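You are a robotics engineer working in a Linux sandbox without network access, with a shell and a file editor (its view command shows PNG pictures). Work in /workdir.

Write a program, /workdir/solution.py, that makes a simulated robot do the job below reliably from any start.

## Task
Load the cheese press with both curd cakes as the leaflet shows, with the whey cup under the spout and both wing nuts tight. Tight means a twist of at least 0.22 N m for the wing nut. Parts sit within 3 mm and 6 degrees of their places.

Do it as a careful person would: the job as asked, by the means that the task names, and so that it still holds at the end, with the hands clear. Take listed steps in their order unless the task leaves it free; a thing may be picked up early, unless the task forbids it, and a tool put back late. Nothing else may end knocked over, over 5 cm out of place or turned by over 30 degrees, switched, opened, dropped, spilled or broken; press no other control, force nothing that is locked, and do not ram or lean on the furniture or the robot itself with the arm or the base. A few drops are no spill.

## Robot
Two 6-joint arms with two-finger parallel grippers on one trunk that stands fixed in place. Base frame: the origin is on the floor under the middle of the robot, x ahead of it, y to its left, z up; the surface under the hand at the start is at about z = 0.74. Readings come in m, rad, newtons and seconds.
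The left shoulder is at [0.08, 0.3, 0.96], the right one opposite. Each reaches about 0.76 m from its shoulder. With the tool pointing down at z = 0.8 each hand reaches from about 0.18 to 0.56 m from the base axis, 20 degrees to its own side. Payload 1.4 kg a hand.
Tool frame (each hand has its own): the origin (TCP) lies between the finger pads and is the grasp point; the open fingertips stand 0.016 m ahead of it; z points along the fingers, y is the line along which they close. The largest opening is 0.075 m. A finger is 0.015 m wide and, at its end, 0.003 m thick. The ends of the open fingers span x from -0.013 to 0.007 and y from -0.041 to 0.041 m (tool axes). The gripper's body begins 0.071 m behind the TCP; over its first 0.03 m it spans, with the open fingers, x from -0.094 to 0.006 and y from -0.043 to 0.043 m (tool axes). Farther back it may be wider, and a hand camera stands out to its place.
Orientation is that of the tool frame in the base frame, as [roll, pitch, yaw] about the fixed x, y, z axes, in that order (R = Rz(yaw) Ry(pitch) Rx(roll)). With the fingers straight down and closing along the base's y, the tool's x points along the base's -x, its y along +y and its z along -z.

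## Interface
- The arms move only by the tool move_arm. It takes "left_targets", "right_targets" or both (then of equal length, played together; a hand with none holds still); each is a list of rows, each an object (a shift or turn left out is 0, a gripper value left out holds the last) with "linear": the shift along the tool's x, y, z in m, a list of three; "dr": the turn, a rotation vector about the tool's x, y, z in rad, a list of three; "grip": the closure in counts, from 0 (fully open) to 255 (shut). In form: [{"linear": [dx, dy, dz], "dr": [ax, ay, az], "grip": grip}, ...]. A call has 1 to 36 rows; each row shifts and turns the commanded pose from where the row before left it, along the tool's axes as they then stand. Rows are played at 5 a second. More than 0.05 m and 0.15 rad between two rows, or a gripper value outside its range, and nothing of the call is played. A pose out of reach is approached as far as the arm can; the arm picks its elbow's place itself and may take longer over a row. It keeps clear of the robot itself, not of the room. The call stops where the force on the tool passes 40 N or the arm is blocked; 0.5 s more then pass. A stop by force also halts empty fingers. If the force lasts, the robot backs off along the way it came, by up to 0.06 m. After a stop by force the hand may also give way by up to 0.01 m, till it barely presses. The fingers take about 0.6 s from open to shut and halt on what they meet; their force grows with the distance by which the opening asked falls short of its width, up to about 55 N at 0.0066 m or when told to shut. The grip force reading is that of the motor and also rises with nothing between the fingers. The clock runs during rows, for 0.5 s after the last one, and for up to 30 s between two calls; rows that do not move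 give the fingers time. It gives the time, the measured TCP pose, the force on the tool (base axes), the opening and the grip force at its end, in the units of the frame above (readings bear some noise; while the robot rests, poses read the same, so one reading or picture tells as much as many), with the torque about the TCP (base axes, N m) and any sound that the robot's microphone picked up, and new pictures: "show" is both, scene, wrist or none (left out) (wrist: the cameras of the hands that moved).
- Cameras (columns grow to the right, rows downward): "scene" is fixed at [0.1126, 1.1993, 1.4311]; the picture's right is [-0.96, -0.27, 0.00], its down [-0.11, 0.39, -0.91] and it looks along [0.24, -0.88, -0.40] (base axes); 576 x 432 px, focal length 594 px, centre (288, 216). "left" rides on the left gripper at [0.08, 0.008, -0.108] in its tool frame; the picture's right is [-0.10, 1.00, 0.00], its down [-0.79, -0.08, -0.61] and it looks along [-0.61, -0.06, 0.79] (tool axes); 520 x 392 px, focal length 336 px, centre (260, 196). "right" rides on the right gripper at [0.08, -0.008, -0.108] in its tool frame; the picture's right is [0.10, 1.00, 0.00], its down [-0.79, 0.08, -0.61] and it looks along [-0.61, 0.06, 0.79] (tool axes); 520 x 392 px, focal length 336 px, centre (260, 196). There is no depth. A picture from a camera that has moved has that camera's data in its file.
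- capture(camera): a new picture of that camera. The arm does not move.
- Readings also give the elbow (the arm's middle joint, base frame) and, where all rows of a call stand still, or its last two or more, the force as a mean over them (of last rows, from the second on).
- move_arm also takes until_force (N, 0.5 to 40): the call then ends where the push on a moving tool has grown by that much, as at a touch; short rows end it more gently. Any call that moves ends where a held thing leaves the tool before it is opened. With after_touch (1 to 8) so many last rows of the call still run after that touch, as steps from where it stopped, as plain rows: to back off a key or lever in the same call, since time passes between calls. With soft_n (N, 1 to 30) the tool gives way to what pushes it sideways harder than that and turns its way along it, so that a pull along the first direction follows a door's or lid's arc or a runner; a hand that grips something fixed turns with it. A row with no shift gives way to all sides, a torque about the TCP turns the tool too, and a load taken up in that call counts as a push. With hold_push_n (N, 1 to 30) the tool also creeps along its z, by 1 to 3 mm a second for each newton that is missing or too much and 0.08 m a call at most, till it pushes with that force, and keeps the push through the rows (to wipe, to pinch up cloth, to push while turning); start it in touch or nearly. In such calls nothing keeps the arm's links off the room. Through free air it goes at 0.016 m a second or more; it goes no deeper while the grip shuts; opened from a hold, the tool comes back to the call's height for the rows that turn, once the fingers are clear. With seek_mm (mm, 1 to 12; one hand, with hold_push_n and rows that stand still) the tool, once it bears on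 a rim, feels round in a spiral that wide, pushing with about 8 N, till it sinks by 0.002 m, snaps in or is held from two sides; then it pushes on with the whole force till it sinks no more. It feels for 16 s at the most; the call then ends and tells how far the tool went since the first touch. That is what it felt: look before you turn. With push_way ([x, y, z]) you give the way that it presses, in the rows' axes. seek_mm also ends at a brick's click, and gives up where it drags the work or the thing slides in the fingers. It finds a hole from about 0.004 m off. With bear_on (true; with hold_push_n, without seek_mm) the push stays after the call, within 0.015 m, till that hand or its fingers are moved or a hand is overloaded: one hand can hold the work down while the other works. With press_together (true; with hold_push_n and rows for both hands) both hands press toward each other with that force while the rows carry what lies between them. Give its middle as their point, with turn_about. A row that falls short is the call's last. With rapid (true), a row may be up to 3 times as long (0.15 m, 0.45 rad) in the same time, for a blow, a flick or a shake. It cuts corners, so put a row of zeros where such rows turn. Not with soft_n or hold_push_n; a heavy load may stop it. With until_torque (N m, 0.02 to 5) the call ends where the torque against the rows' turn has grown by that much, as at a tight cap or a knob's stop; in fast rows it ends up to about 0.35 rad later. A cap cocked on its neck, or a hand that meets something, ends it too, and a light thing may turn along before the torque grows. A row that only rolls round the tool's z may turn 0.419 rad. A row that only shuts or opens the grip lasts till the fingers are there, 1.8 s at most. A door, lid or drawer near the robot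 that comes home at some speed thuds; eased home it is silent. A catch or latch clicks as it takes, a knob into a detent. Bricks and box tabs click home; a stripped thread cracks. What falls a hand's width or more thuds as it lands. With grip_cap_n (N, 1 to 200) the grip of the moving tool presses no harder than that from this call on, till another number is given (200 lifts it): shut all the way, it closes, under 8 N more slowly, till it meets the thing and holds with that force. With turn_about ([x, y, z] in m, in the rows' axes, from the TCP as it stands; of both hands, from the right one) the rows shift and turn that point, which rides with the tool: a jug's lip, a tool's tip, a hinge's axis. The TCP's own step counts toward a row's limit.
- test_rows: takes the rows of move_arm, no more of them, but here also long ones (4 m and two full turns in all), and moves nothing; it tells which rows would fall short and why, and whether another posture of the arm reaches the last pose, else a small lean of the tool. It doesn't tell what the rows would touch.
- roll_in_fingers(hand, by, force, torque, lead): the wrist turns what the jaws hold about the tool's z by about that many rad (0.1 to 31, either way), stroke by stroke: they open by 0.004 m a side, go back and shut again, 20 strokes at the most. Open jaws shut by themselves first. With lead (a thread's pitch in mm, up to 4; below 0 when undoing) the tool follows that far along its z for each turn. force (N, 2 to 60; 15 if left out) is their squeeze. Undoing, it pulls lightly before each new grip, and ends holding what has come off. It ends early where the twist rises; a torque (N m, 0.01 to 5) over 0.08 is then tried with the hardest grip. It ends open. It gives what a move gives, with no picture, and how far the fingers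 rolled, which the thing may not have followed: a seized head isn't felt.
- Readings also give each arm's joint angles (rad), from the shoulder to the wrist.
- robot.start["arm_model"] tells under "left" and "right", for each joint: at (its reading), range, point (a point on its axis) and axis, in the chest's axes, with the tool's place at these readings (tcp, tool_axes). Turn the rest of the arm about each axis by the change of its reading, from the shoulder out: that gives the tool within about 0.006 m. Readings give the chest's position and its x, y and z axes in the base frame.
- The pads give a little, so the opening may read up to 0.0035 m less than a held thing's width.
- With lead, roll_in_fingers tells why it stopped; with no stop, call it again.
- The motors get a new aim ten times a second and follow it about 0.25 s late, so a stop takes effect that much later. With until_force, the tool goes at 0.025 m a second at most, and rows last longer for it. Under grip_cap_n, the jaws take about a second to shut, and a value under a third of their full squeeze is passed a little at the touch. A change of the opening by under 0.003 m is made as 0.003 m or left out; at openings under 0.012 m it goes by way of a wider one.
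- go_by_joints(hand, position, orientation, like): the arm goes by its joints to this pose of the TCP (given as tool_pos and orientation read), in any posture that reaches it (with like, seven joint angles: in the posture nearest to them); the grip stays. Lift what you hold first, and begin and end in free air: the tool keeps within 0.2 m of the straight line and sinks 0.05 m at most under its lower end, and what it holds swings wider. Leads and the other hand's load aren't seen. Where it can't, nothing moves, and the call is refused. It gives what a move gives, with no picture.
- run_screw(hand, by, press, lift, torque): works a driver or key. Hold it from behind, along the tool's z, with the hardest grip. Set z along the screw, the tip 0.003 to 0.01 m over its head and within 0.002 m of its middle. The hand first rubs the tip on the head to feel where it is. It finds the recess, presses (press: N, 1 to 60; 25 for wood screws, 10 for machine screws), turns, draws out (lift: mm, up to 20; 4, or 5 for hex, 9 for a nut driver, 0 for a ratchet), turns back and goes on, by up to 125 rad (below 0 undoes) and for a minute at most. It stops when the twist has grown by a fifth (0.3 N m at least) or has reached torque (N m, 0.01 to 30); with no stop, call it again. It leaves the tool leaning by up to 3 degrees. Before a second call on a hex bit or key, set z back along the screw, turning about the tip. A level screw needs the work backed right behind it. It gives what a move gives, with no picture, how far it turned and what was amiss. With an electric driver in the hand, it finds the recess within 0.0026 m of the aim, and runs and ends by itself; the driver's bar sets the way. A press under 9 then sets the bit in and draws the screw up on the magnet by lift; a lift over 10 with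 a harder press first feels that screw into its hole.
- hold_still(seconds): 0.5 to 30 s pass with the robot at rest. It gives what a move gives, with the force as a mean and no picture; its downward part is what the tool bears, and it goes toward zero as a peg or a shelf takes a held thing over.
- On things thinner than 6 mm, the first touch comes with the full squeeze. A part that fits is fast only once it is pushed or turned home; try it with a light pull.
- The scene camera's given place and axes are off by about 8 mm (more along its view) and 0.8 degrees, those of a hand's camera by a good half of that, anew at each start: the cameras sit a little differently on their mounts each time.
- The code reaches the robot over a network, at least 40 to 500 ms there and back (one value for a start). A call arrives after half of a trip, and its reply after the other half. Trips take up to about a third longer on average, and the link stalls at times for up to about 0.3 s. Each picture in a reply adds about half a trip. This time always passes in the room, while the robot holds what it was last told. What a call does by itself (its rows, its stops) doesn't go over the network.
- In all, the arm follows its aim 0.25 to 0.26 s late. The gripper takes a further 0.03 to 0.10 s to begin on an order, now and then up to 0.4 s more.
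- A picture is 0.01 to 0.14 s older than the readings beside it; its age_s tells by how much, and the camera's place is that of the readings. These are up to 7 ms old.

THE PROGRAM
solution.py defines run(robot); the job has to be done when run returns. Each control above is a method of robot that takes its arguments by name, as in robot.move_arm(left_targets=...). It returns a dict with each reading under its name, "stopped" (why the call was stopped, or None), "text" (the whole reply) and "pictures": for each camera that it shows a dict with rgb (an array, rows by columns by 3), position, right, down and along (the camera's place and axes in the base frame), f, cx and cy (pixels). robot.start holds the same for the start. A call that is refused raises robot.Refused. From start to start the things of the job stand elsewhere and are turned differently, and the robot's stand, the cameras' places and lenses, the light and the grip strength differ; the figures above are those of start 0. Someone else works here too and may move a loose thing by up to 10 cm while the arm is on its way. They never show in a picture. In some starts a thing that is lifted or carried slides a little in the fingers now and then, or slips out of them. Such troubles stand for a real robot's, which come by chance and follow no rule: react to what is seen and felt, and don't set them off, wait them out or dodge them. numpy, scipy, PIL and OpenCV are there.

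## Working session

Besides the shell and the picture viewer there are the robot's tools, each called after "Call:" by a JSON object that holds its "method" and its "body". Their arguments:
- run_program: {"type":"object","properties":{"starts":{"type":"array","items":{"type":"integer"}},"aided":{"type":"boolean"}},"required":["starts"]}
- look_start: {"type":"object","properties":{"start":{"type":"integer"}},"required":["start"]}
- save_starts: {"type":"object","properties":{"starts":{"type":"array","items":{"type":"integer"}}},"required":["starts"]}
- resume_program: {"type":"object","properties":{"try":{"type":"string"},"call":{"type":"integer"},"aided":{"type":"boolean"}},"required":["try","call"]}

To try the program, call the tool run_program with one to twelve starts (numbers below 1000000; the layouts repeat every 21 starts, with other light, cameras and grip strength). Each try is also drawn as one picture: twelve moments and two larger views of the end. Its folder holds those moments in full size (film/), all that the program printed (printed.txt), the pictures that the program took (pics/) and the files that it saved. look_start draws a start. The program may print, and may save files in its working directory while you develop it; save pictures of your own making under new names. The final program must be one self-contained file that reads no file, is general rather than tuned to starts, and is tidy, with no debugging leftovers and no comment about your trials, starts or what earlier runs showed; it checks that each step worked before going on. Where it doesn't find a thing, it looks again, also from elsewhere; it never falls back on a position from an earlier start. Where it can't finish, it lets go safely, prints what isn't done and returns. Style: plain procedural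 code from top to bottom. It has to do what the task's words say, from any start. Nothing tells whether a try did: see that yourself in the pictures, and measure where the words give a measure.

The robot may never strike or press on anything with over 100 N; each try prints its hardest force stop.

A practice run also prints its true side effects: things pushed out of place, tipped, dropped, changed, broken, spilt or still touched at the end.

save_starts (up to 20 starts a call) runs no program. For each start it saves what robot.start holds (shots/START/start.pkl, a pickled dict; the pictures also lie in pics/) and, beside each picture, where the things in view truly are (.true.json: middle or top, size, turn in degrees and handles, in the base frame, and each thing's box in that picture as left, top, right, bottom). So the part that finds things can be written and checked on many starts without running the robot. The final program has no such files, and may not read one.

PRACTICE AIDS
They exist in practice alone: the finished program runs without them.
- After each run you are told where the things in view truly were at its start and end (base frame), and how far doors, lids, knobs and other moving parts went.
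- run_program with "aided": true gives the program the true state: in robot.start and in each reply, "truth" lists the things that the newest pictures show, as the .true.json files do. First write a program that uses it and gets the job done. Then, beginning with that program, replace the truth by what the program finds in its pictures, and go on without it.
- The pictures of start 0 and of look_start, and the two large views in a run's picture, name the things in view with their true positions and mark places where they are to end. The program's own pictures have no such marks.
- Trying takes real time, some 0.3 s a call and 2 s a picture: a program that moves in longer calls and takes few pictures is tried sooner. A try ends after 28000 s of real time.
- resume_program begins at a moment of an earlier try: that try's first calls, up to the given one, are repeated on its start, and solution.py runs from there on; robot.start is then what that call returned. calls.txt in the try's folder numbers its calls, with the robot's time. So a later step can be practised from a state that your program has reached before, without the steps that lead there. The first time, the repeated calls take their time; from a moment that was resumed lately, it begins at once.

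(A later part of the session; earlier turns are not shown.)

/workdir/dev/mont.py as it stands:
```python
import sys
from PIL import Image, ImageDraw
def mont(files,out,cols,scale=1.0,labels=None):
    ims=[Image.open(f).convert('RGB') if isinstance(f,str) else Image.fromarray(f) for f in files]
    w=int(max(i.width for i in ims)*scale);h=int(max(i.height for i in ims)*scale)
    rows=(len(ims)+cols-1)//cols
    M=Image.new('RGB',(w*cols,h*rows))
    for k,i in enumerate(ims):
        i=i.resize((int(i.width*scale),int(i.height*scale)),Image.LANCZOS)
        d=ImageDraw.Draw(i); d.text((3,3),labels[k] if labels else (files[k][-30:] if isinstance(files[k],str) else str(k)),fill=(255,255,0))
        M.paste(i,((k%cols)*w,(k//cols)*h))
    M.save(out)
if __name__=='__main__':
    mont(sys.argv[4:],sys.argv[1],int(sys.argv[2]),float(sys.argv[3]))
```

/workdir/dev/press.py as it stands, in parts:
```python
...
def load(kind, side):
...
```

Call:
{"method": "run_program", "body": {"starts": [300,301,302,303,304,305,306,307,308,309], "aided": false}}

```text
start 300: the program ran to its end; ended at 1994 s after 855 calls; force stops 0; side effects: none; picture: runs/049_start300/film.png
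truly, at the start (base frame, m): whey pan middle [0.56, 0.283, 0.749], turned -95.0 degrees; cheese mould middle [0.346, 0.212, 0.775], turned -117.0 degrees; curd cake middle [0.397, -0.203, 0.774], turned -115.0 degrees; wooden follower middle [0.644, -0.198, 0.767], turned -120.0 degrees; cheese mould middle [0.439, 0.256, 0.775], turned -105.0 degrees; curd cake middle [0.362, -0.279, 0.774], turned -115.0 degrees; wooden follower middle [0.533, -0.206, 0.767], turned -120.0 degrees; pressure bar middle [0.439, -0.399, 0.748], turned 6.0 degrees; whey cup middle [0.421, 0.445, 0.762], turned -98.0 degrees; wing nut middle [0.458, -0.504, 0.751], turned -111.0 degrees; wing nut middle [0.531, -0.498, 0.751], turned -70.0 degrees; curd board middle [0.38, -0.241, 0.746], turned -115.0 degrees
truly, at the end (base frame, m): whey pan middle [0.523, 0.0, 0.811], turned -90.0 degrees; cheese mould middle [0.538, 0.039, 0.841], turned -50.0 degrees; wooden follower middle [0.537, 0.039, 0.882], turned -112.0 degrees; cheese mould middle [0.537, -0.041, 0.841], turned -94.0 degrees; wooden follower middle [0.536, -0.041, 0.882], turned -158.0 degrees; pressure bar middle [0.537, -0.001, 0.917], turned 90.0 degrees; whey cup middle [0.449, 0.0, 0.772], turned -69.0 degrees; wing nut middle [0.538, -0.1, 0.936], turned -59.0 degrees; wing nut middle [0.538, 0.1, 0.936], turned 114.0 degrees; curd board middle [0.38, -0.241, 0.746], turned -115.0 degrees
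The press is loaded and both nuts are tight.

start 301: the program ran to its end; ended at 1989 s after 873 calls; force stops 0; side effects: none; picture: runs/049_start301/film.png
truly, at the start (base frame, m): whey pan middle [0.645, 0.305, 0.749], turned -120.0 degrees; cheese mould middle [0.412, 0.312, 0.775], turned -79.0 degrees; curd cake middle [0.43, -0.22, 0.774], turned -92.0 degrees; wooden follower middle [0.53, -0.198, 0.767], turned -64.0 degrees; cheese mould middle [0.485, 0.172, 0.775], turned -87.0 degrees; curd cake middle [0.427, -0.304, 0.774], turned -92.0 degrees; wooden follower middle [0.64, -0.328, 0.767], turned -111.0 degrees; pressure bar middle [0.561, -0.4, 0.748], turned 3.0 degrees; whey cup middle [0.353, 0.41, 0.762], turned -93.0 degrees; wing nut middle [0.437, -0.48, 0.751], turned -101.0 degrees; wing nut middle [0.502, -0.493, 0.751], turned -124.0 degrees; curd board middle [0.428, -0.262, 0.746], turned -92.0 degrees; press leaflet middle [0.742, -0.06, 0.873], turned -96.0 degrees
truly, at the end (base frame, m): whey pan middle [0.524, -0.001, 0.811], turned -90.0 degrees; cheese mould middle [0.538, -0.04, 0.841], turned 170.0 degrees; wooden follower middle [0.538, 0.038, 0.882], turned -73.0 degrees; cheese mould middle [0.538, 0.039, 0.841], turned -32.0 degrees; wooden follower middle [0.538, -0.041, 0.882], turned -100.0 degrees; pressure bar middle [0.537, -0.001, 0.917], turned 90.0 degrees; whey cup middle [0.449, -0.001, 0.772], turned -54.0 degrees; wing nut middle [0.538, 0.1, 0.936], turned 112.0 degrees; wing nut middle [0.538, -0.1, 0.936], turned -58.0 degrees; curd board middle [0.428, -0.262, 0.746], turned -92.0 degrees
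The press is loaded and both nuts are tight.

start 302: the program ran to its end; ended at 2220 s after 941 calls; force stops 0; side effects: none; picture: runs/049_start302/film.png
truly, at the start (base frame, m): whey pan middle [0.555, 0.26, 0.749], turned -91.0 degrees; cheese mould middle [0.319, 0.3, 0.775], turned -105.0 degrees; curd cake middle [0.339, -0.204, 0.774], turned -66.0 degrees; wooden follower middle [0.486, -0.227, 0.767], turned -88.0 degrees; cheese mould middle [0.427, 0.21, 0.775], turned -106.0 degrees; curd cake middle [0.373, -0.281, 0.774], turned -66.0 degrees; wooden follower middle [0.559, -0.322, 0.767], turned -78.0 degrees; pressure bar middle [0.627, -0.396, 0.748], turned -1.0 degrees; whey cup middle [0.494, 0.391, 0.762], turned -106.0 degrees; wing nut middle [0.424, -0.45, 0.751], turned -86.0 degrees; wing nut middle [0.458, -0.378, 0.751], turned -120.0 degrees; curd board middle [0.356, -0.243, 0.746], turned -66.0 degrees; entrance block middle [0.435, -0.945, 0.752], turned 0.0 degrees; press leaflet middle [0.75, 0.022, 0.873], turned -88.0 degrees
truly, at the end (base frame, m): whey pan middle [0.523, 0.001, 0.811], turned -90.0 degrees; cheese mould middle [0.538, 0.041, 0.841], turned -164.0 degrees; wooden follower middle [0.536, -0.038, 0.882], turned -138.0 degrees; cheese mould middle [0.537, -0.038, 0.841], turned 165.0 degrees; wooden follower middle [0.538, 0.041, 0.882], turned -28.0 degrees; pressure bar middle [0.539, 0.0, 0.917], turned 90.0 degrees; whey cup middle [0.448, 0.001, 0.772], turned -93.0 degrees; wing nut middle [0.538, 0.1, 0.936], turned -68.0 degrees; wing nut middle [0.538, -0.1, 0.936], turned -97.0 degrees; curd board middle [0.356, -0.243, 0.746], turned -66.0 degrees
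Mishap: the cup is not where it was.
The press is loaded and both nuts are tight.

start 303: the program ran to its end; ended at 1957 s after 884 calls; force stops 0; side effects: none; picture: runs/049_start303/film.png
truly, at the start (base frame, m): whey pan middle [0.682, 0.249, 0.749], turned -66.0 degrees; cheese mould middle [0.36, 0.337, 0.775], turned -109.0 degrees; curd cake middle [0.369, -0.15, 0.774], turned -87.0 degrees; wooden follower middle [0.509, -0.231, 0.767], turned -100.0 degrees; cheese mould middle [0.461, 0.227, 0.775], turned -85.0 degrees; curd cake middle [0.373, -0.234, 0.774], turned -87.0 degrees; wooden follower middle [0.571, -0.316, 0.767], turned -81.0 degrees; pressure bar middle [0.478, -0.397, 0.748], turned 8.0 degrees; whey cup middle [0.423, 0.435, 0.762], turned -123.0 degrees; wing nut middle [0.389, -0.501, 0.751], turned -114.0 degrees; wing nut middle [0.637, -0.39, 0.751], turned -96.0 degrees; curd board middle [0.371, -0.192, 0.746], turned -87.0 degrees; press leaflet middle [0.733, -0.09, 0.873], turned -85.0 degrees
truly, at the end (base frame, m): whey pan middle [0.524, 0.001, 0.811], turned -90.0 degrees; cheese mould middle [0.539, 0.042, 0.841], turned -56.0 degrees; wooden follower middle [0.539, -0.04, 0.882], turned -70.0 degrees; cheese mould middle [0.539, -0.039, 0.841], turned 172.0 degrees; wooden follower middle [0.538, 0.042, 0.882], turned -19.0 degrees; pressure bar middle [0.538, 0.0, 0.917], turned 90.0 degrees; whey cup middle [0.448, 0.0, 0.772], turned -93.0 degrees; wing nut middle [0.538, 0.1, 0.936], turned -67.0 degrees; wing nut middle [0.538, -0.1, 0.936], turned -95.0 degrees; curd board middle [0.371, -0.192, 0.746], turned -87.0 degrees; press leaflet middle [0.733, -0.09, 0.873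], turned -85.0 degrees
Mishap: the mould does not sit in its place.
The press is loaded and both nuts are tight.

start 304: the program ran to its end; ended at 2063 s after 906 calls; force stops 0; side effects: none; picture: runs/049_start304/film.png
truly, at the start (base frame, m): whey pan middle [0.55, 0.274, 0.749], turned -92.0 degrees; cheese mould middle [0.382, 0.366, 0.775], turned -90.0 degrees; curd cake middle [0.381, -0.161, 0.774], turned -88.0 degrees; wooden follower middle [0.671, -0.125, 0.767], turned -62.0 degrees; cheese mould middle [0.424, 0.232, 0.775], turned -107.0 degrees; curd cake middle [0.385, -0.245, 0.774], turned -88.0 degrees; wooden follower middle [0.682, -0.261, 0.767], turned -70.0 degrees; pressure bar middle [0.573, -0.34, 0.748], turned -6.0 degrees; whey cup middle [0.363, 0.503, 0.762], turned -58.0 degrees; wing nut middle [0.46, -0.417, 0.751], turned -116.0 degrees; wing nut middle [0.415, -0.37, 0.751], turned -95.0 degrees; curd board middle [0.383, -0.203, 0.746], turned -88.0 degrees; press leaflet middle [0.772, 0.158, 0.873], turned -85.0 degrees
truly, at the end (base frame, m): whey pan middle [0.524, 0.049, 0.811], turned -90.0 degrees; cheese mould middle [0.538, 0.009, 0.841], turned 149.0 degrees; wooden follower middle [0.537, 0.01, 0.882], turned -74.0 degrees; cheese mould middle [0.539, 0.088, 0.841], turned -134.0 degrees; wooden follower middle [0.539, 0.087, 0.882], turned -30.0 degrees; pressure bar middle [0.537, 0.049, 0.917], turned 90.0 degrees; whey cup middle [0.449, 0.05, 0.772], turned -36.0 degrees; wing nut middle [0.538, 0.15, 0.935], turned 119.0 degrees; curd board middle [0.383, -0.203, 0.746], turned -88.0 degrees
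The press is loaded and both nuts are tight.

start 305: the program ran to its end; ended at 1903 s after 823 calls; force stops 0; side effects: none; picture: runs/049_start305/film.png
truly, at the start (base frame, m): whey pan middle [0.574, 0.299, 0.749], turned -98.0 degrees; cheese mould middle [0.325, 0.207, 0.775], turned -101.0 degrees; curd cake middle [0.36, -0.122, 0.774], turned -72.0 degrees; wooden follower middle [0.622, -0.152, 0.767], turned -124.0 degrees; cheese mould middle [0.421, 0.257, 0.775], turned -77.0 degrees; curd cake middle [0.385, -0.202, 0.774], turned -72.0 degrees; wooden follower middle [0.525, -0.268, 0.767], turned -64.0 degrees; pressure bar middle [0.479, -0.384, 0.748], turned -5.0 degrees; whey cup middle [0.406, 0.395, 0.762], turned -98.0 degrees; wing nut middle [0.425, -0.47, 0.751], turned -75.0 degrees; wing nut middle [0.48, -0.482, 0.751], turned -114.0 degrees; curd board middle [0.373, -0.162, 0.746], turned -72.0 degrees
truly, at the end (base frame, m): whey pan middle [0.524, -0.001, 0.811], turned -90.0 degrees; cheese mould middle [0.539, 0.038, 0.841], turned -31.0 degrees; wooden follower middle [0.537, -0.041, 0.882], turned 176.0 degrees; cheese mould middle [0.538, -0.041, 0.841], turned -54.0 degrees; wooden follower middle [0.538, 0.038, 0.882], turned -72.0 degrees; pressure bar middle [0.537, -0.001, 0.917], turned 90.0 degrees; whey cup middle [0.448, 0.0, 0.772], turned -58.0 degrees; wing nut middle [0.538, -0.1, 0.936], turned -39.0 degrees; wing nut middle [0.538, 0.1, 0.935], turned 86.0 degrees; curd board middle [0.373, -0.162, 0.746], turned -72.0 degrees
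The press is loaded and both nuts are tight.

start 306: the program ran to its end; ended at 2064 s after 902 calls; force stops 0; side effects: none; picture: runs/049_start306/film.png
truly, at the start (base frame, m): whey pan middle [0.592, 0.277, 0.749], turned -73.0 degrees; cheese mould middle [0.35, 0.266, 0.775], turned -94.0 degrees; curd cake middle [0.335, -0.125, 0.774], turned -58.0 degrees; wooden follower middle [0.538, -0.162, 0.767], turned -104.0 degrees; cheese mould middle [0.446, 0.267, 0.775], turned -114.0 degrees; curd cake middle [0.381, -0.196, 0.774], turned -58.0 degrees; wooden follower middle [0.547, -0.267, 0.767], turned -104.0 degrees; pressure bar middle [0.591, -0.398, 0.748], turned 0.0 degrees; whey cup middle [0.529, 0.465, 0.762], turned -106.0 degrees; wing nut middle [0.419, -0.484, 0.751], turned -65.0 degrees; wing nut middle [0.469, -0.472, 0.751], turned -107.0 degrees; curd board middle [0.358, -0.16, 0.746], turned -58.0 degrees; press leaflet middle [0.736, -0.125, 0.873], turned -99.0 degrees
truly, at the end (base frame, m): whey pan middle [0.524, 0.0, 0.811], turned -90.0 degrees; cheese mould middle [0.54, -0.04, 0.841], turned 169.0 degrees; wooden follower middle [0.54, -0.041, 0.882], turned 175.0 degrees; cheese mould middle [0.539, 0.041, 0.841], turned -62.0 degrees; wooden follower middle [0.539, 0.041, 0.882], turned -94.0 degrees; pressure bar middle [0.538, -0.001, 0.917], turned 90.0 degrees; whey cup middle [0.449, 0.0, 0.772], turned -96.0 degrees; wing nut middle [0.538, -0.1, 0.936], turned -91.0 degrees; wing nut middle [0.538, 0.1, 0.936], turned -69.0 degrees; curd board middle [0.358, -0.16, 0.746], turned -58.0 degrees
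The press is loaded and both nuts are tight.

start 307: the program ran to its end; ended at 2189 s after 969 calls; force stops 0; side effects: none; picture: runs/049_start307/film.png
truly, at the start (base frame, m): whey pan middle [0.656, 0.293, 0.749], turned -103.0 degrees; cheese mould middle [0.352, 0.222, 0.775], turned -67.0 degrees; curd cake middle [0.377, -0.18, 0.774], turned -113.0 degrees; wooden follower middle [0.543, -0.188, 0.767], turned -103.0 degrees; cheese mould middle [0.487, 0.24, 0.775], turned -62.0 degrees; curd cake middle [0.345, -0.257, 0.774], turned -113.0 degrees; wooden follower middle [0.601, -0.285, 0.767], turned -63.0 degrees; pressure bar middle [0.51, -0.392, 0.748], turned -8.0 degrees; whey cup middle [0.515, 0.479, 0.762], turned -89.0 degrees; wing nut middle [0.543, -0.482, 0.751], turned -53.0 degrees; curd board middle [0.361, -0.219, 0.746], turned -113.0 degrees; press leaflet middle [0.764, -0.045, 0.873], turned -86.0 degrees
truly, at the end (base frame, m): whey pan middle [0.524, 0.0, 0.811], turned -90.0 degrees; cheese mould middle [0.538, 0.041, 0.841], turned 1.0 degrees; wooden follower middle [0.538, -0.04, 0.882], turned -170.0 degrees; cheese mould middle [0.538, -0.039, 0.841], turned -53.0 degrees; wooden follower middle [0.537, 0.04, 0.882], turned -2.0 degrees; pressure bar middle [0.538, -0.001, 0.917], turned 90.0 degrees; whey cup middle [0.449, -0.001, 0.772], turned -79.0 degrees; wing nut middle [0.538, 0.1, 0.936], turned 112.0 degrees; wing nut middle [0.538, -0.1, 0.936], turned -60.0 degrees; curd board middle [0.361, -0.219, 0.746], turned -113.0 degrees
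Mishap: the follower is not where it was.
The press is loaded and both nuts are tight.

start 308: the program ran to its end; ended at 2313 s after 1134 calls; force stops 0; side effects: none; picture: runs/049_start308/film.png
truly, at the start (base frame, m): whey pan middle [0.63, 0.269, 0.749], turned -71.0 degrees; cheese mould middle [0.49, 0.312, 0.775], turned -107.0 degrees; curd cake middle [0.42, -0.209, 0.774], turned -80.0 degrees; wooden follower middle [0.677, -0.227, 0.767], turned -97.0 degrees; cheese mould middle [0.475, 0.188, 0.775], turned -98.0 degrees; curd cake middle [0.434, -0.292, 0.774], turned -80.0 degrees; wooden follower middle [0.543, -0.3, 0.767], turned -84.0 degrees; pressure bar middle [0.57, -0.392, 0.748], turned 5.0 degrees; whey cup middle [0.459, 0.396, 0.762], turned -71.0 degrees; wing nut middle [0.367, -0.471, 0.751], turned -54.0 degrees; wing nut middle [0.465, -0.469, 0.751], turned -52.0 degrees; curd board middle [0.427, -0.25, 0.746], turned -80.0 degrees
truly, at the end (base frame, m): whey pan middle [0.574, 0.0, 0.811], turned -90.0 degrees; cheese mould middle [0.588, -0.041, 0.841], turned -105.0 degrees; wooden follower middle [0.587, 0.04, 0.882], turned -65.0 degrees; cheese mould middle [0.587, 0.039, 0.841], turned -127.0 degrees; wooden follower middle [0.587, -0.041, 0.882], turned -104.0 degrees; pressure bar middle [0.588, -0.001, 0.917], turned 90.0 degrees; whey cup middle [0.498, 0.0, 0.772], turned -41.0 degrees; wing nut middle [0.588, 0.1, 0.936], turned -67.0 degrees; wing nut middle [0.588, -0.1, 0.936], turned -117.0 degrees; curd board middle [0.427, -0.25, 0.746], turned -80.0 degrees
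Mishap: there is no way to take the pan.
The press is loaded and both nuts are tight.

start 309: the program ran to its end; ended at 1746 s after 816 calls; force stops 0; side effects: none; picture: runs/049_start309/film.png
truly, at the start (base frame, m): whey pan middle [0.568, 0.263, 0.749], turned -80.0 degrees; cheese mould middle [0.386, 0.345, 0.775], turned -116.0 degrees; curd cake middle [0.366, -0.144, 0.774], turned -94.0 degrees; wooden follower middle [0.489, -0.173, 0.767], turned -53.0 degrees; cheese mould middle [0.428, 0.226, 0.775], turned -118.0 degrees; curd cake middle [0.36, -0.228, 0.774], turned -94.0 degrees; wooden follower middle [0.486, -0.269, 0.767], turned -66.0 degrees; pressure bar middle [0.588, -0.399, 0.748], turned 2.0 degrees; whey cup middle [0.528, 0.456, 0.762], turned -116.0 degrees; wing nut middle [0.424, -0.474, 0.751], turned -52.0 degrees; curd board middle [0.363, -0.186, 0.746], turned -94.0 degrees
truly, at the end (base frame, m): whey pan middle [0.524, 0.001, 0.811], turned -90.0 degrees; cheese mould middle [0.54, 0.042, 0.841], turned -67.0 degrees; wooden follower middle [0.541, -0.038, 0.882], turned -113.0 degrees; cheese mould middle [0.54, -0.038, 0.841], turned 158.0 degrees; wooden follower middle [0.54, 0.041, 0.882], turned -76.0 degrees; pressure bar middle [0.537, 0.0, 0.917], turned 90.0 degrees; whey cup middle [0.449, 0.001, 0.772], turned -106.0 degrees; wing nut middle [0.538, -0.1, 0.936], turned -60.0 degrees; wing nut middle [0.538, 0.1, 0.936], turned 98.0 degrees; curd board middle [0.363, -0.186, 0.746], turned -94.0 degrees
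The press is loaded and both nuts are tight.
```

View /workdir/runs/049_start304/film.png

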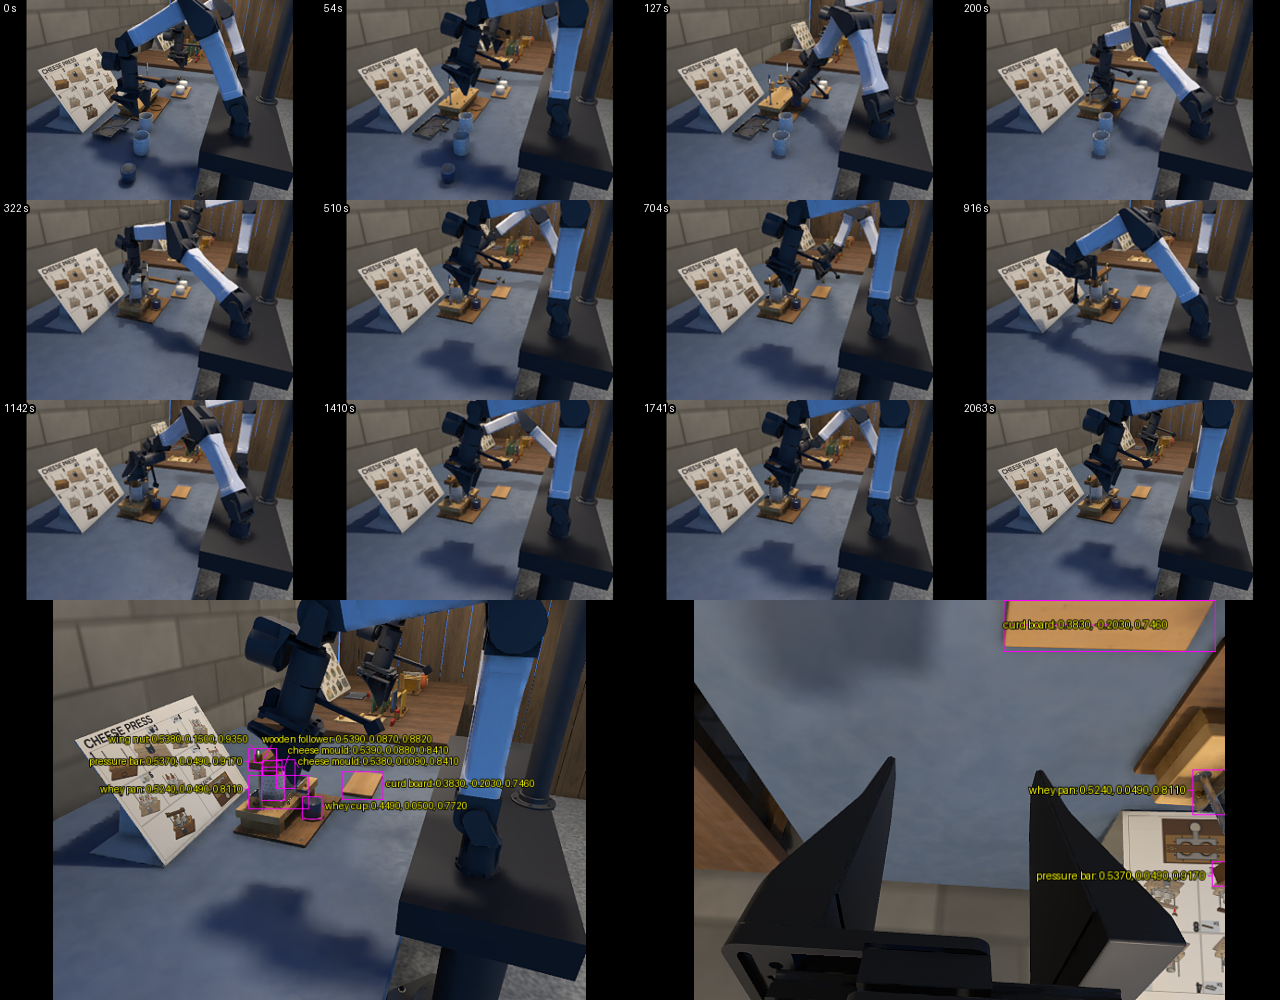

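View /workdir/runs/049_start309/film.png

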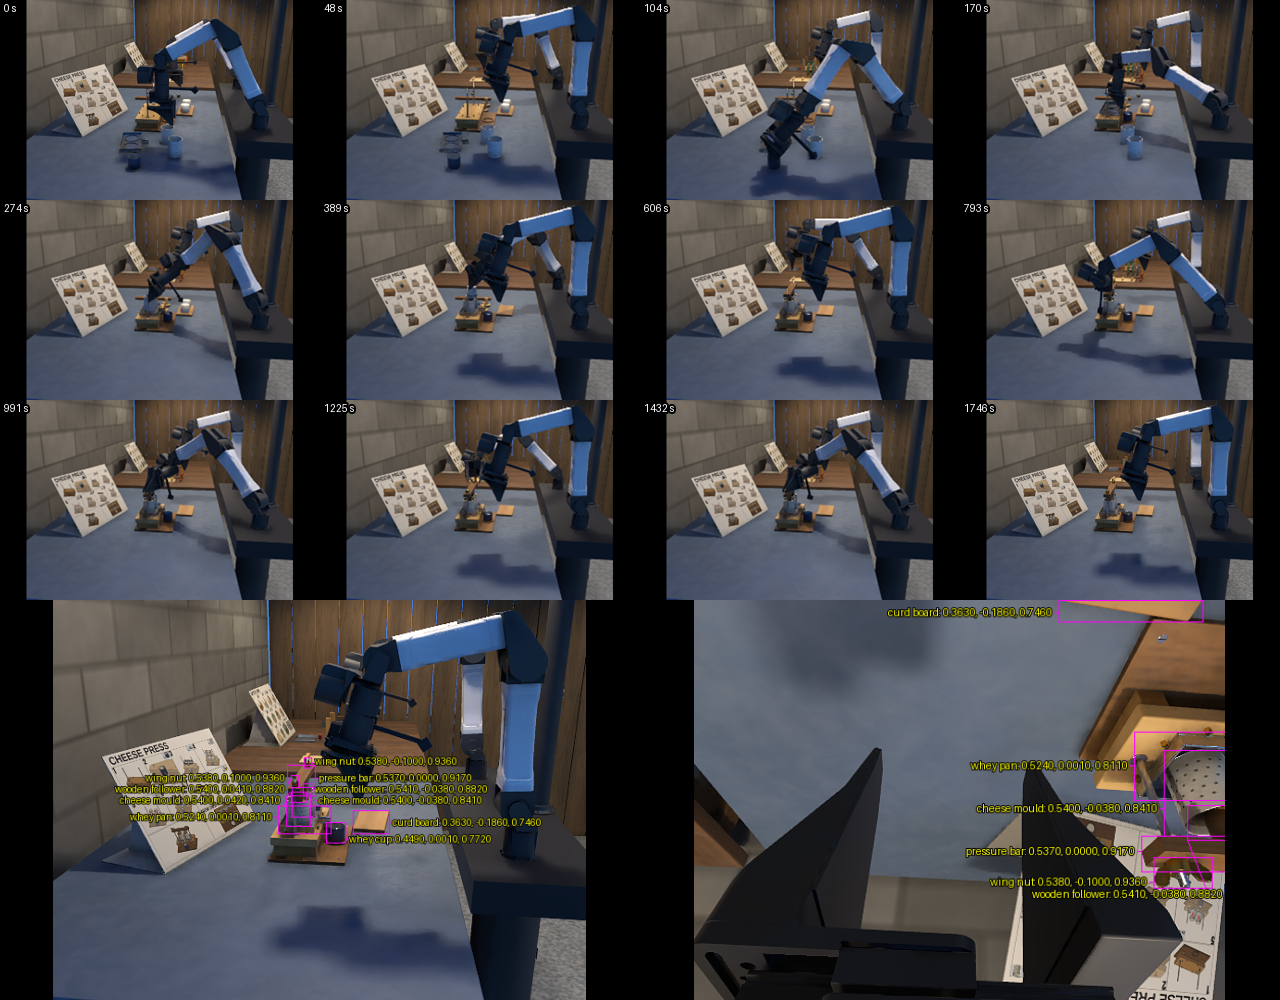

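```bash
cd /workdir; ls runs/049_start309 runs/049_start309/film; ls runs/049_start309/pics | tail -4; sed -n 1,45p dev/src/25_parts.py | cut -c1-170
```

```text
runs/049_start309:
calls.txt
film
film.png
pics
printed.txt
solution.py

runs/049_start309/film:
00_0s.png
01_48s.png
02_104s.png
03_170s.png
04_274s.png
05_389s.png
06_606s.png
07_793s.png
08_991s.png
09_1225s.png
10_1432s.png
11_1746s.png
865_left.json
865_left.png
877_left.json
877_left.png
# ---------------------------------------------------------------- the parts and the hand

PLATE = 0.010
BED = 0.062
ROD_Y = 0.100
ROD_TOP = 0.210
CUP_X = -0.0893
MOULD_Y = 0.040
SIDES = (1, -1)

PRESS = model(
    box(-0.124, 0.0623, -0.1343, 0.1343, 0.002, PLATE, 'tb'),
    box(-0.058, 0.058, -0.1245, 0.1245, 0.0434, BED),
    tube(CUP_X, 0, 0.0254, 0.0309, PLATE, 0.0165, 'tbif'),
    *[box(-0.05, 0.05, s * 0.1 - 0.015, s * 0.1 + 0.015, PLATE, 0.0434, '') for s in SIDES],
    *[tube(0, s * ROD_Y, 0, 0.00385, BED, ROD_TOP, 'ts') for s in SIDES],
    *[tube(0, s * ROD_Y, 0, 0.0089, BED, 0.064, 't') for s in SIDES],
    *[tube(a * x, s * y, 0, 0.0026, BED, 0.0696, 'sb')
      for a in SIDES for s in SIDES for x, y in ((0.0491, 0.055), (0.0278, 0.0873))])

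PAN = model(
    box(-0.0437, 0.0437, -0.0825, 0.0825, 0, 0.0037, 't'),
    box(0.0416, 0.0437, -0.0825, 0.0825, 0.0037, 0.0175, 't'),
    box(-0.0749, -0.0437, -0.0116, 0.0116, 0, 0.0037, 't'),
    *[box(-0.0437, 0.0437, s * 0.0804, s * 0.0825, 0.0037, 0.0175, 't') for s in SIDES],
    *[box(-0.0437, -0.0416, s * 0.0123, s * 0.0825, 0.0037, 0.0175, 't') for s in SIDES],
    *[box(-0.0749, -0.0437, s * 0.0095, s * 0.0116, 0.0037, 0.0119, 't') for s in SIDES],
    *[tube(0, s * MOULD_Y, 0.0306, 0.0334, 0.0037, 0.0079, 'tif') for s in SIDES], gleam=0.55)

WING = np.array([(8, 2.8), (15.8, 5.5), (21.8, 14.4), (20.2, 21.2), (18.1, 22.1), (11.2, 20.1), (8, 12)]) / 1000
WINGS = [[[(s * x, y, z) for x, z in WING] for y in (-0.0019, 0.0019)] for s in SIDES]
CAKE = [(0, 0), (0.0225, 0), (0.0247, 0.0014), (0.0255, 0.004), (0.0255, 0.041),
        (0.0248, 0.0434), (0.0229, 0.0452), (0, 0.0452)]

SHAPES = dict(
    press=PRESS,
    pan=PAN,
    cup=model(tube(0, 0, 0.0215, 0.0245, 0.0015, 0.044, 'tsbi'), tube(0, 0, 0, 0.023, 0, 0.002, '')),
    mould=model(tube(0, 0, 0.0281, 0.0296, 0, 0.070, 'tsbi'), tube(0, 0, 0, 0.0281, 0, 0.0035, '')),
    board=model(box(-0.085, 0.085, -0.045, 0.045, 0, 0.012)),
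    cake=model(tube(0, 0, 0, 0.0255, 0.004, 0.041, 's', CAKE), tube(0, 0, 0, 0.0225, 0, 0.045, '')),
    follower=model(tube(0, 0, 0, 0.026, 0.001, 0.0118), tube(0, 0, 0, 0.011, 0.0142, 0.054),
                   tube(0, 0, 0, 0.0105, 0, 0.014, '')),
    bar=model(box(-0.12, 0.12, -0.016, 0.016, 0, 0.016),
              *[tube(s * ROD_Y, 0, 0, 0.0048, 0.0159, 0.016, 't') for s in SIDES]),
```

```bash
cd /workdir; L=""; for s in 300 301 302 303 304 305 306 307 308 309; do for h in left right; do L="$L $(ls runs/049_start$s/pics/*_$h.png | sort -t/ -k4 -n | tail -1)"; done; done; python3 dev/mont.py dev/m.png 5 0.55 $L; cat > dev/t_off.py <<'E'
import pickle,glob,numpy as np
np.set_printoptions(precision=1,suppress=True,linewidth=200)
allrel={k:[] for k in ('pan','mould','cake','follower')};allabs={k:[] for k in allrel}
for f in sorted(glob.glob('runs/03[6-9]*/log.pkl')):
    L=pickle.load(open(f,'rb'));last={}
    T=[t for _,_,d in L for t in (d.get('truth') or [])]
    nuts=[t['centre'] for t in T if t['name']=='wing nut' and t['centre'][2]>0.93]
    if not nuts: continue
    px,py=nuts[-1][0],round((nuts[-1][1]-0.1*np.sign(nuts[-1][1]))/0.05)*0.05
    for t in T:
        c=np.array(t['centre'])-(px,py,0);k={'whey pan':'pan','cheese mould':'mould','curd cake':'cake','wooden follower':'follower'}.get(t['name'])
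        if k=='pan' and abs(c[1])<.01: last[k,0]=(c[:2]+(0.0146,0))*1e3;last['yaw']=t['yaw']
        elif k and abs(c[0])<.01 and abs(abs(c[1])-.04)<.01 and c[2]<dict(mould=.843,cake=.84,follower=.885).get(k,0): s=int(np.sign(c[1]));last[k,s]=(c[:2]-(0,.04*s))*1e3
    print(f[5:-8],last.get('yaw'),*[f"{k[0][0]}{v}" for k,v in last.items() if k!='yaw'])
    for key,v in last.items():
        if key=='yaw': continue
        k,s=key;par=dict(pan=None,mould=('pan',0),cake=('mould',s),follower=('mould',s))[k]
        allabs[k].append(np.hypot(*v))
        if par in last: allrel[k].append(np.hypot(*(v-last[par])))
for k in allabs: print(k,'abs',np.sort(allabs[k])[-12:],len(allabs[k]),'rel',np.sort(allrel[k])[-6:])
E
python3 dev/t_off.py
```

```text
037_start107 -90.0 p[ 0.6 -1. ] m[ 2. -1.] m[ 0. -2.] c[ 1. -2.] c[ 2. -2.] f[ 0. -2.] f[ 1. -2.]
037_start110 -91.0 p[0.6 0. ] m[-1.  0.] m[ 2. -1.] c[ 2. -2.] c[-1. -2.] f[1. 0.] f[-2. -1.]
037_start46 -90.0 p[0.6 0. ] m[1. 0.] m[ 1. -2.] c[ 1. -1.] c[-1.  1.] f[ 1. -2.] f[ 1. -1.]
039_start109 -90.0 p[ 0.6 -1. ] m[ 1. -2.] m[ 0. -3.] c[ 1. -3.] c[ 0. -2.] f[-1. -3.] f[ 0. -2.]
039_start200 -90.0 p[ 0.6 -1. ] m[ 1. -1.] m[2. 0.] c[3. 1.] c[ 1. -1.] f[2. 0.] f[ 1. -1.]
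039_start201 -90.0 p[0.6 1. ] m[1. 0.] m[2. 0.] c[ 3. -1.] c[ 2. -1.] f[3. 0.] f[0. 0.]
039_start202 -90.0 p[ 0.6 -1. ] m[0. 0.] m[ 2. -1.] c[2. 1.] c[-1.  0.] f[ 2. -1.] f[1. 0.]
039_start203 -90.0 p[-0.4 -1. ] m[-1.  0.] m[ 0. -2.] c[-1. -2.] c[ 0. -1.] f[-1. -1.] f[-1.  0.]
039_start204 -90.0 p[ 0.6 -1. ] m[ 0. -2.] m[ 1. -2.] c[ 1. -4.] c[ 1. -2.] f[ 1. -3.] f[ 0. -3.]
039_start206 -90.0 p[0.6 0. ] m[0. 0.] m[ 2. -1.] c[3. 0.] c[0. 0.] f[ 3. -1.] f[-1. -1.]
039_start207 -91.0 p[-0.4  0. ] m[-1.  1.] m[-1. -1.] c[-1. -2.] c[-2.  1.] f[-1. -1.] f[-2.  0.]
039_start208 -90.0 p[0.6 0. ] m[1. 0.] m[2. 0.] c[3. 0.] c[ 1. -1.] f[ 2. -1.] f[0. 0.]
039_start46 -90.0 p[ 0.6 -1. ] m[ 0. -2.] m[ 1. -2.] c[ 2. -3.] c[-1. -3.] f[ 0. -3.] f[ 0. -2.]
pan abs [0.6 0.6 0.6 0.6 1.1 1.2 1.2 1.2 1.2 1.2 1.2 1.2] 13 rel []
mould abs [2.  2.  2.  2.2 2.2 2.2 2.2 2.2 2.2 2.2 2.2 3. ] 26 rel [1.7 1.7 1.7 1.7 2.  2.1]
cake abs [2.2 2.2 2.8 2.8 3.  3.  3.2 3.2 3.2 3.2 3.6 4.1] 26 rel [1.4 1.4 2.  2.  2.  2.2]
follower abs [2.  2.2 2.2 2.2 2.2 2.2 3.  3.  3.  3.2 3.2 3.2] 26 rel [1.4 1.4 1.4 1.4 1.4 1.4]
```

View /workdir/dev/m.png

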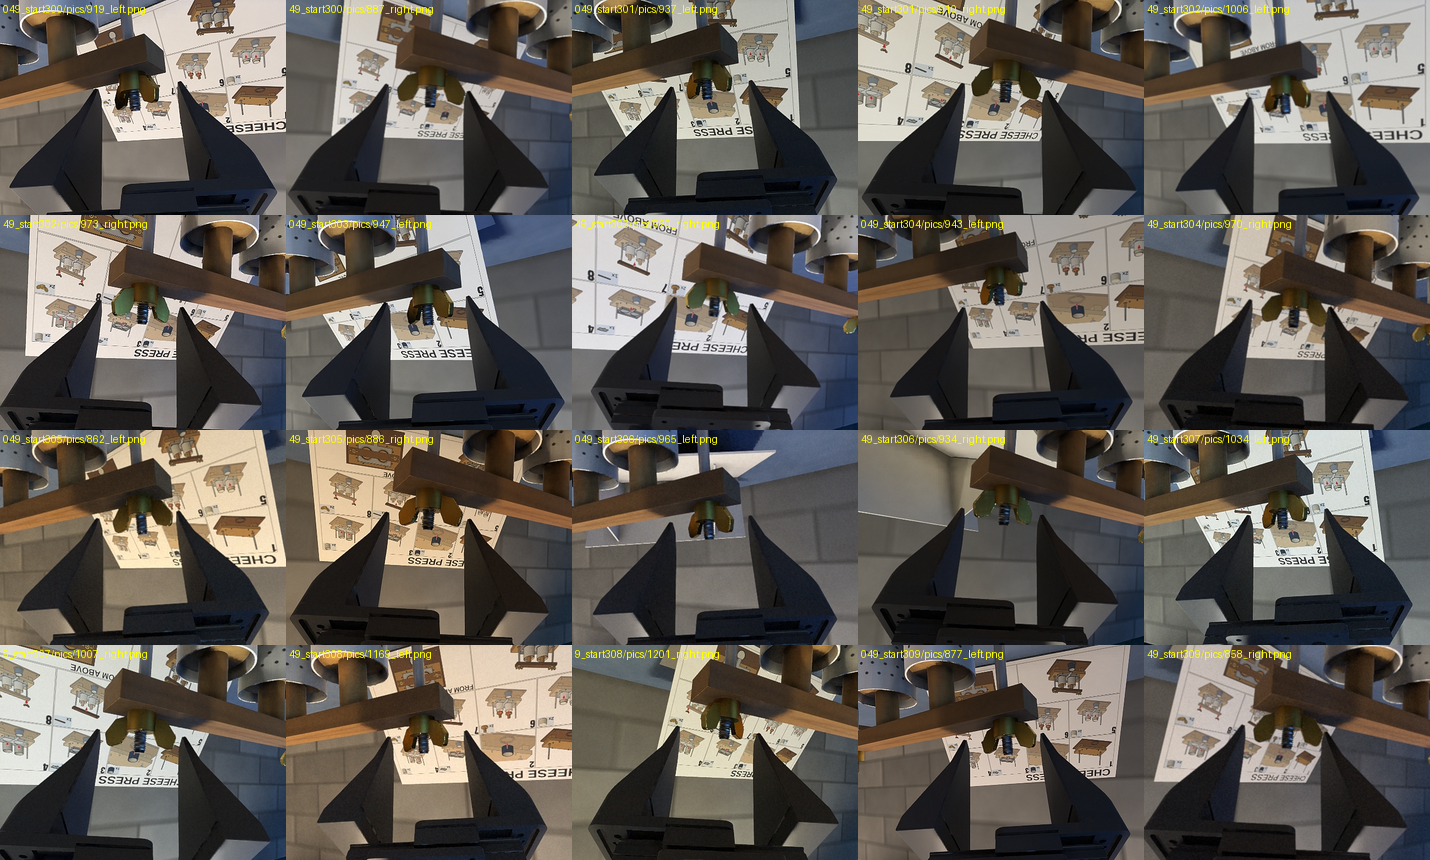

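```bash
cd /workdir; cp solution.py dev/fallback_049.py; sed -n 80,135p dev/dv.py | cut -c1-250; sed -n '/CHECKPOINT 01/,/CHECKPOINT 04/p' runs/039_start109/trace.txt | sed -n '/TAKEN/,/CHECKPOINT/p' | cut -c1-170 | head -70
```

```text
        n=getattr(world.robot,'n',0)
        if before: before(*a,**k)
        r=f(*a,**k)
        if after: after(r,n,*a,**k)
        return r
    setattr(P,name,g)
def desc(p):
    if not np.isfinite(p.cost): return 'NONE'
    a=p.thing.pose@p.grip
    return '%s %s %.1f w%d l%d h%d'%(p.thing.kind,p.arm.name[0],p.cost,p.way.width*1e3,round(np.degrees(np.arccos(np.clip(-a[2,2],-1,1)))),round(np.degrees(np.arctan2(a[1,2],a[0,2]))))
def tw(arm):
    return world.reading[arm.name+'_wrist_torque'][2]
def trace(pics=True):
    def look(v,n,arm,*h,**k):
        say(' look',arm.name[0],' '.join(f'{t.kind[:3]}{t.share:.2f}' for t in world.things if t.share is not None),*[tell(a.held) for a in world.arms if a.held])
        if pics: savepic(overlay(v),arm.name[0])
    def settle(r,n,arm,goal,point,*a,**k):
        now=tool_of(arm)@point
        if world.robot.n>n: say(' settle',r,world.robot.n-n,'calls',((now-goal)[:3,3]*1e3).round(1),(turn_of(now@inv(goal))*1e3).round())
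    wrap('align',lambda r,n,v:r or say(' UNALIGNED',v.arm.name[0]));wrap('sink',lambda r,n,t,*a:r or say(' BLOCKED',tell(t)))
    wrap('look',look);wrap('settle',settle)
    wrap('set_grip',lambda r,n,arm,*a:say(' grip',a,'->',arm.opening,world.reading[arm.name+'_grasp_force']))
    wrap('loosen',before=lambda t,sp,*a:say(' LOOSEN',t.kind) if sp is P.SLIPPED or sp is P.NUDGED else 0)
    wrap('search',lambda r,n,v,kind,*a,**k:say(' search',kind,[(round(float(p.share),2),round(float(p.score),2),(p.pose[:2,3]*1e3).round().astype(int).tolist()) for p in r[:4]]))
    wrap('take',lambda r,n,p:say(' TAKEN',tell(p.thing)),lambda p:say(' TAKE',desc(p),tell(p.thing)))
    wrap('line_up',lambda r,n,t,*a:say(' LINED',tell(t)))
    wrap('set_down',lambda r,n,t,*a:say(' SETDOWN',tell(t)))
    wrap('put',lambda r,n,t,*a:say(' PUT',tell(t)))
    wrap('pass_bar',lambda r,n,p:say(' PASSED',tell(p.thing)))
    wrap('thread_bar',lambda r,n,t:say(' PUT',tell(t)))
    wrap('find_again',lambda r,n,t:say(' FOUND',tell(t)))
    wrap('search_fallen',lambda r,n,v,t,l:say(' FALLEN',len(v),'views',[(round(float(p.evidence)),(carry(p.pose,t.shape.middle[None])[0]*1e3).round().astype(int).tolist(),round(np.degrees(tilt_of(p.pose)))) for p in r[:2]+[q for q in r if norm((q.pos
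    wrap('confirm',lambda r,n,t,*x:say(' CONFIRM',r,tell(t)))
    wrap('end_votes',lambda r,n,v,t:say(' ENDS',r,tell(t)))
    wrap('search_fingers',lambda r,n,v,t:say(' SWIVEL',tell(t)))
    wrap('resting_pose',lambda r,n,t:say(' RESTING',(r[:3,3]*1e3).round(),'tilt',round(np.degrees(tilt_of(r))),'hand z',(r@inv(t.pose))[:3,2]))
    wrap('onto_near_rod',lambda r,n,t:say(' NEAR',r));wrap('onto_far_rod',lambda r,n,*t:say(' FAR',r))
    wrap('twist_on',lambda r,n,arm,nut:say(' twist',round(r,2),arm.opening,world.reading[arm.name+'_grasp_force']))
    wrap('stroke',lambda r,n,arm,nut,l:say(' STROKE',arm.name[0],np.round(r,2),round(gap_under(nut),4),tell(nut)))
    wrap('screw',lambda r,n,*a:say(' SCREW',a,r))
    v0=P.take_view
    def take_view(arm): world.view=v0(arm);return world.view
    P.take_view=take_view
    if pics: wrap('see_nut',lambda r,n,arm,nut:savepic(overlay(world.view),arm.name[0]))
    i0=Trouble.__init__
    def ti(s,msg):
        import traceback;i0(s,msg);say(' TROUBLE',msg,'<',' '.join(f.name for f in traceback.extract_stack()[:-1] if f.filename.endswith('press.py'))[-90:])
    Trouble.__init__=ti
def aims_of(log,name):
    """commanded joints after each call, by integrating the rows from the start pose"""
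    init(log[0][2]);arm=world.arms[name=='right'];arm.stand=np.eye(4);pose=chain(arm,arm.q)[0];q=arm.q;out=[q]
    for m,kw,r in log[1:]:
        for row in kw.get(name+'_targets',[]):
            pose=pose@frame(row.get('linear',(0,0,0)),row.get('dr',(0,0,0)));q=solve_joints(arm,pose,q)[0][0]
        if r.get('stopped'): q=np.array(r[name+'_joint angles'])[JOINTS];pose=chain(arm,q)[0]
        out.append(q)
[84 t=160 w=247]  TAKEN pan est [648.1 315.7 783.6] yaw -32.9 tilt 1.1 | true [653. 304. 782.] yaw -124.0 tilt 1
[86 t=169 w=263]  look l pre0.76 fol0.96 pan0.77 cup0.89 pan est [452.   55.3 835.4] yaw -0.5 tilt 0.8 | true [452.  47. 835.] yaw -92.0 tilt 1
[87 t=171 w=266]  settle True 1 calls [-0.1  1.6 -1.7] [ 9. -5. 10.]
[89 t=174 w=271]  look l pre0.68 pan0.76 cup0.94 pan est [522.8  59.3 835.4] yaw 1.8 tilt 0.8 | true [523.  50. 835.] yaw -89.0 tilt 1
[93 t=181 w=281]  settle True 4 calls [ 0.2 -0.1  0.5] [ 8. -0.  2.]
[94 t=181 w=283]  look l pre0.71 pan0.75 cup0.94 pan est [522.1  59.1 821.7] yaw 1.2 tilt 0.5 | true [523.  49. 821.] yaw -90.0 tilt 1
[94 t=181 w=283]  LINED pan est [522.1  59.1 821.7] yaw 1.2 tilt 0.5 | true [523.  49. 821.] yaw -90.0 tilt 1
[96 t=185 w=289]  look l pre0.73 pan0.72 cup0.93 pan est [523.   58.4 811.6] yaw 1.2 tilt 0.1 | true [524.  49. 811.] yaw -90.0 tilt 0
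[97 t=187 w=292]  grip (0.033800000000000004,) -> 0.0337 0.1
[99 t=189 w=297]  look l pre0.76 fol0.98 pan0.80 cup0.93
[99 t=189 w=297]  PUT pan est [523.2  58.3 811.2] yaw 1.3 tilt 0.2 | true [524.  49. 811.] yaw -90.0 tilt 0
[99 t=189 w=297] CHECKPOINT 02
[114 t=219 w=342]  TAKEN mould est [414.3 364.2 800.6] yaw -0.0 tilt 0.2 | true [419. 356. 799.] yaw -91.0 tilt 0
[116 t=226 w=357]  LOOSEN pan
[116 t=226 w=357]  look l pre0.93 mou0.86 fol0.95 bar0.99 pan0.86 nut0.83 mould est [538.1  24.2 856.9] yaw -8.7 tilt 0.8 | true [538.  13. 856.] yaw -100.0 tilt 1
[118 t=230 w=364]  settle True 2 calls [ 0.1 -0.  -0.7] [  5.   2. -31.]
[119 t=230 w=365]  look l pre0.88 mou0.87 fol0.99 bar0.97 pan0.88 nut0.83 mould est [539.5  19.9 848. ] yaw -10.8 tilt 0.4 | true [539.   9. 847.] yaw -102.0 tilt 0
[119 t=230 w=365]  LINED mould est [539.5  19.9 848. ] yaw -10.8 tilt 0.4 | true [539.   9. 847.] yaw -102.0 tilt 0
[121 t=233 w=372]  look l pre0.87 mou0.87 fol0.97 bar0.95 pan0.80 nut0.78 mould est [541.5  17.  845.7] yaw -9.1 tilt 1.0 | true [541.   6. 845.] yaw -100.0 tilt 1
[122 t=235 w=376]  BLOCKED mould est [544.4  14.1 860.2] yaw -9.2 tilt 1.7 | true [545.   4. 859.] yaw -100.0 tilt 2
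[123 t=235 w=377]  look l pre0.86 mou0.88 fol0.94 fol0.00 bar0.99 pan0.86 nut0.87 mould est [545.3  14.4 860.5] yaw -9.0 tilt 1.8 | true [545.   4. 859.] yaw -100.0 tilt 
[127 t=242 w=389]  settle True 4 calls [ 0.2  0.1 -0.7] [-3. -1. 32.]
[128 t=242 w=391]  look l pre0.87 mou0.83 fol0.98 fol0.77 bar0.97 pan0.78 nut0.88 mould est [538.5  20.5 848.4] yaw -7.2 tilt 0.2 | true [538.  10. 847.] yaw -99.0 tilt 1
[128 t=242 w=391]  LINED mould est [538.5  20.5 848.4] yaw -7.2 tilt 0.2 | true [538.  10. 847.] yaw -99.0 tilt 1
[130 t=245 w=397]  look l pre0.82 mou0.94 fol1.00 fol0.78 bar0.98 pan0.79 nut0.75 mould est [538.9  18.7 842.3] yaw -9.1 tilt 0.2 | true [538.   8. 841.] yaw -101.0 tilt 
[131 t=247 w=399]  grip (0.0692,) -> 0.0688 0.0
[133 t=250 w=403]  look l pre0.80 mou0.83 fol0.99 fol0.72 bar0.99 pan0.85 nut0.87
[133 t=250 w=403]  PUT mould est [538.9  18.7 841.8] yaw -9.1 tilt 0.2 | true [539.   8. 841.] yaw -101.0 tilt 0
[133 t=250 w=403] CHECKPOINT 03
[148 t=278 w=440]  TAKEN mould est [383.4 231.  800.1] yaw -0.6 tilt 0.5 | true [386. 223. 799.] yaw -55.0 tilt 0
[150 t=282 w=450]  LOOSEN pan
[150 t=282 w=450]  look l pre0.97 mou0.95 mou0.82 pan0.90 mould est [536.1  98.4 862.6] yaw -39.1 tilt 0.2 | true [535.  88. 862.] yaw -94.0 tilt 0
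[154 t=290 w=460]  settle False 4 calls [-0.9  0.7 -0.7] [10. 10.  1.]
[155 t=290 w=461]  look l pre0.96 mou0.95 mou0.82 pan0.77 mould est [537.5 100.8 847.6] yaw -38.0 tilt 0.9 | true [536.  90. 847.] yaw -93.0 tilt 1
[159 t=297 w=473]  settle True 4 calls [ 0.1 -0.3 -0.1] [3. 5. 7.]
[160 t=297 w=474]  look l pre0.95 mou0.94 mou0.81 pan0.78 mould est [538.7  99.2 849.1] yaw -38.1 tilt 0.3 | true [537.  89. 848.] yaw -93.0 tilt 0
[160 t=297 w=474]  LINED mould est [538.7  99.2 849.1] yaw -38.1 tilt 0.3 | true [537.  89. 848.] yaw -93.0 tilt 0
[162 t=300 w=481]  look l pre0.96 mou0.95 mou0.85 pan0.77 mould est [538.7  98.7 842. ] yaw -38.3 tilt 0.4 | true [537.  88. 841.] yaw -93.0 tilt 1
[163 t=302 w=484]  grip (0.0692,) -> 0.0688 0.0
[165 t=304 w=488]  look l pre0.92 mou0.88 mou0.89 pan0.77
[165 t=304 w=488]  PUT mould est [538.6  98.3 841.4] yaw -38.3 tilt 0.1 | true [538.  88. 841.] yaw -93.0 tilt 0
[165 t=304 w=488] CHECKPOINT 04
```

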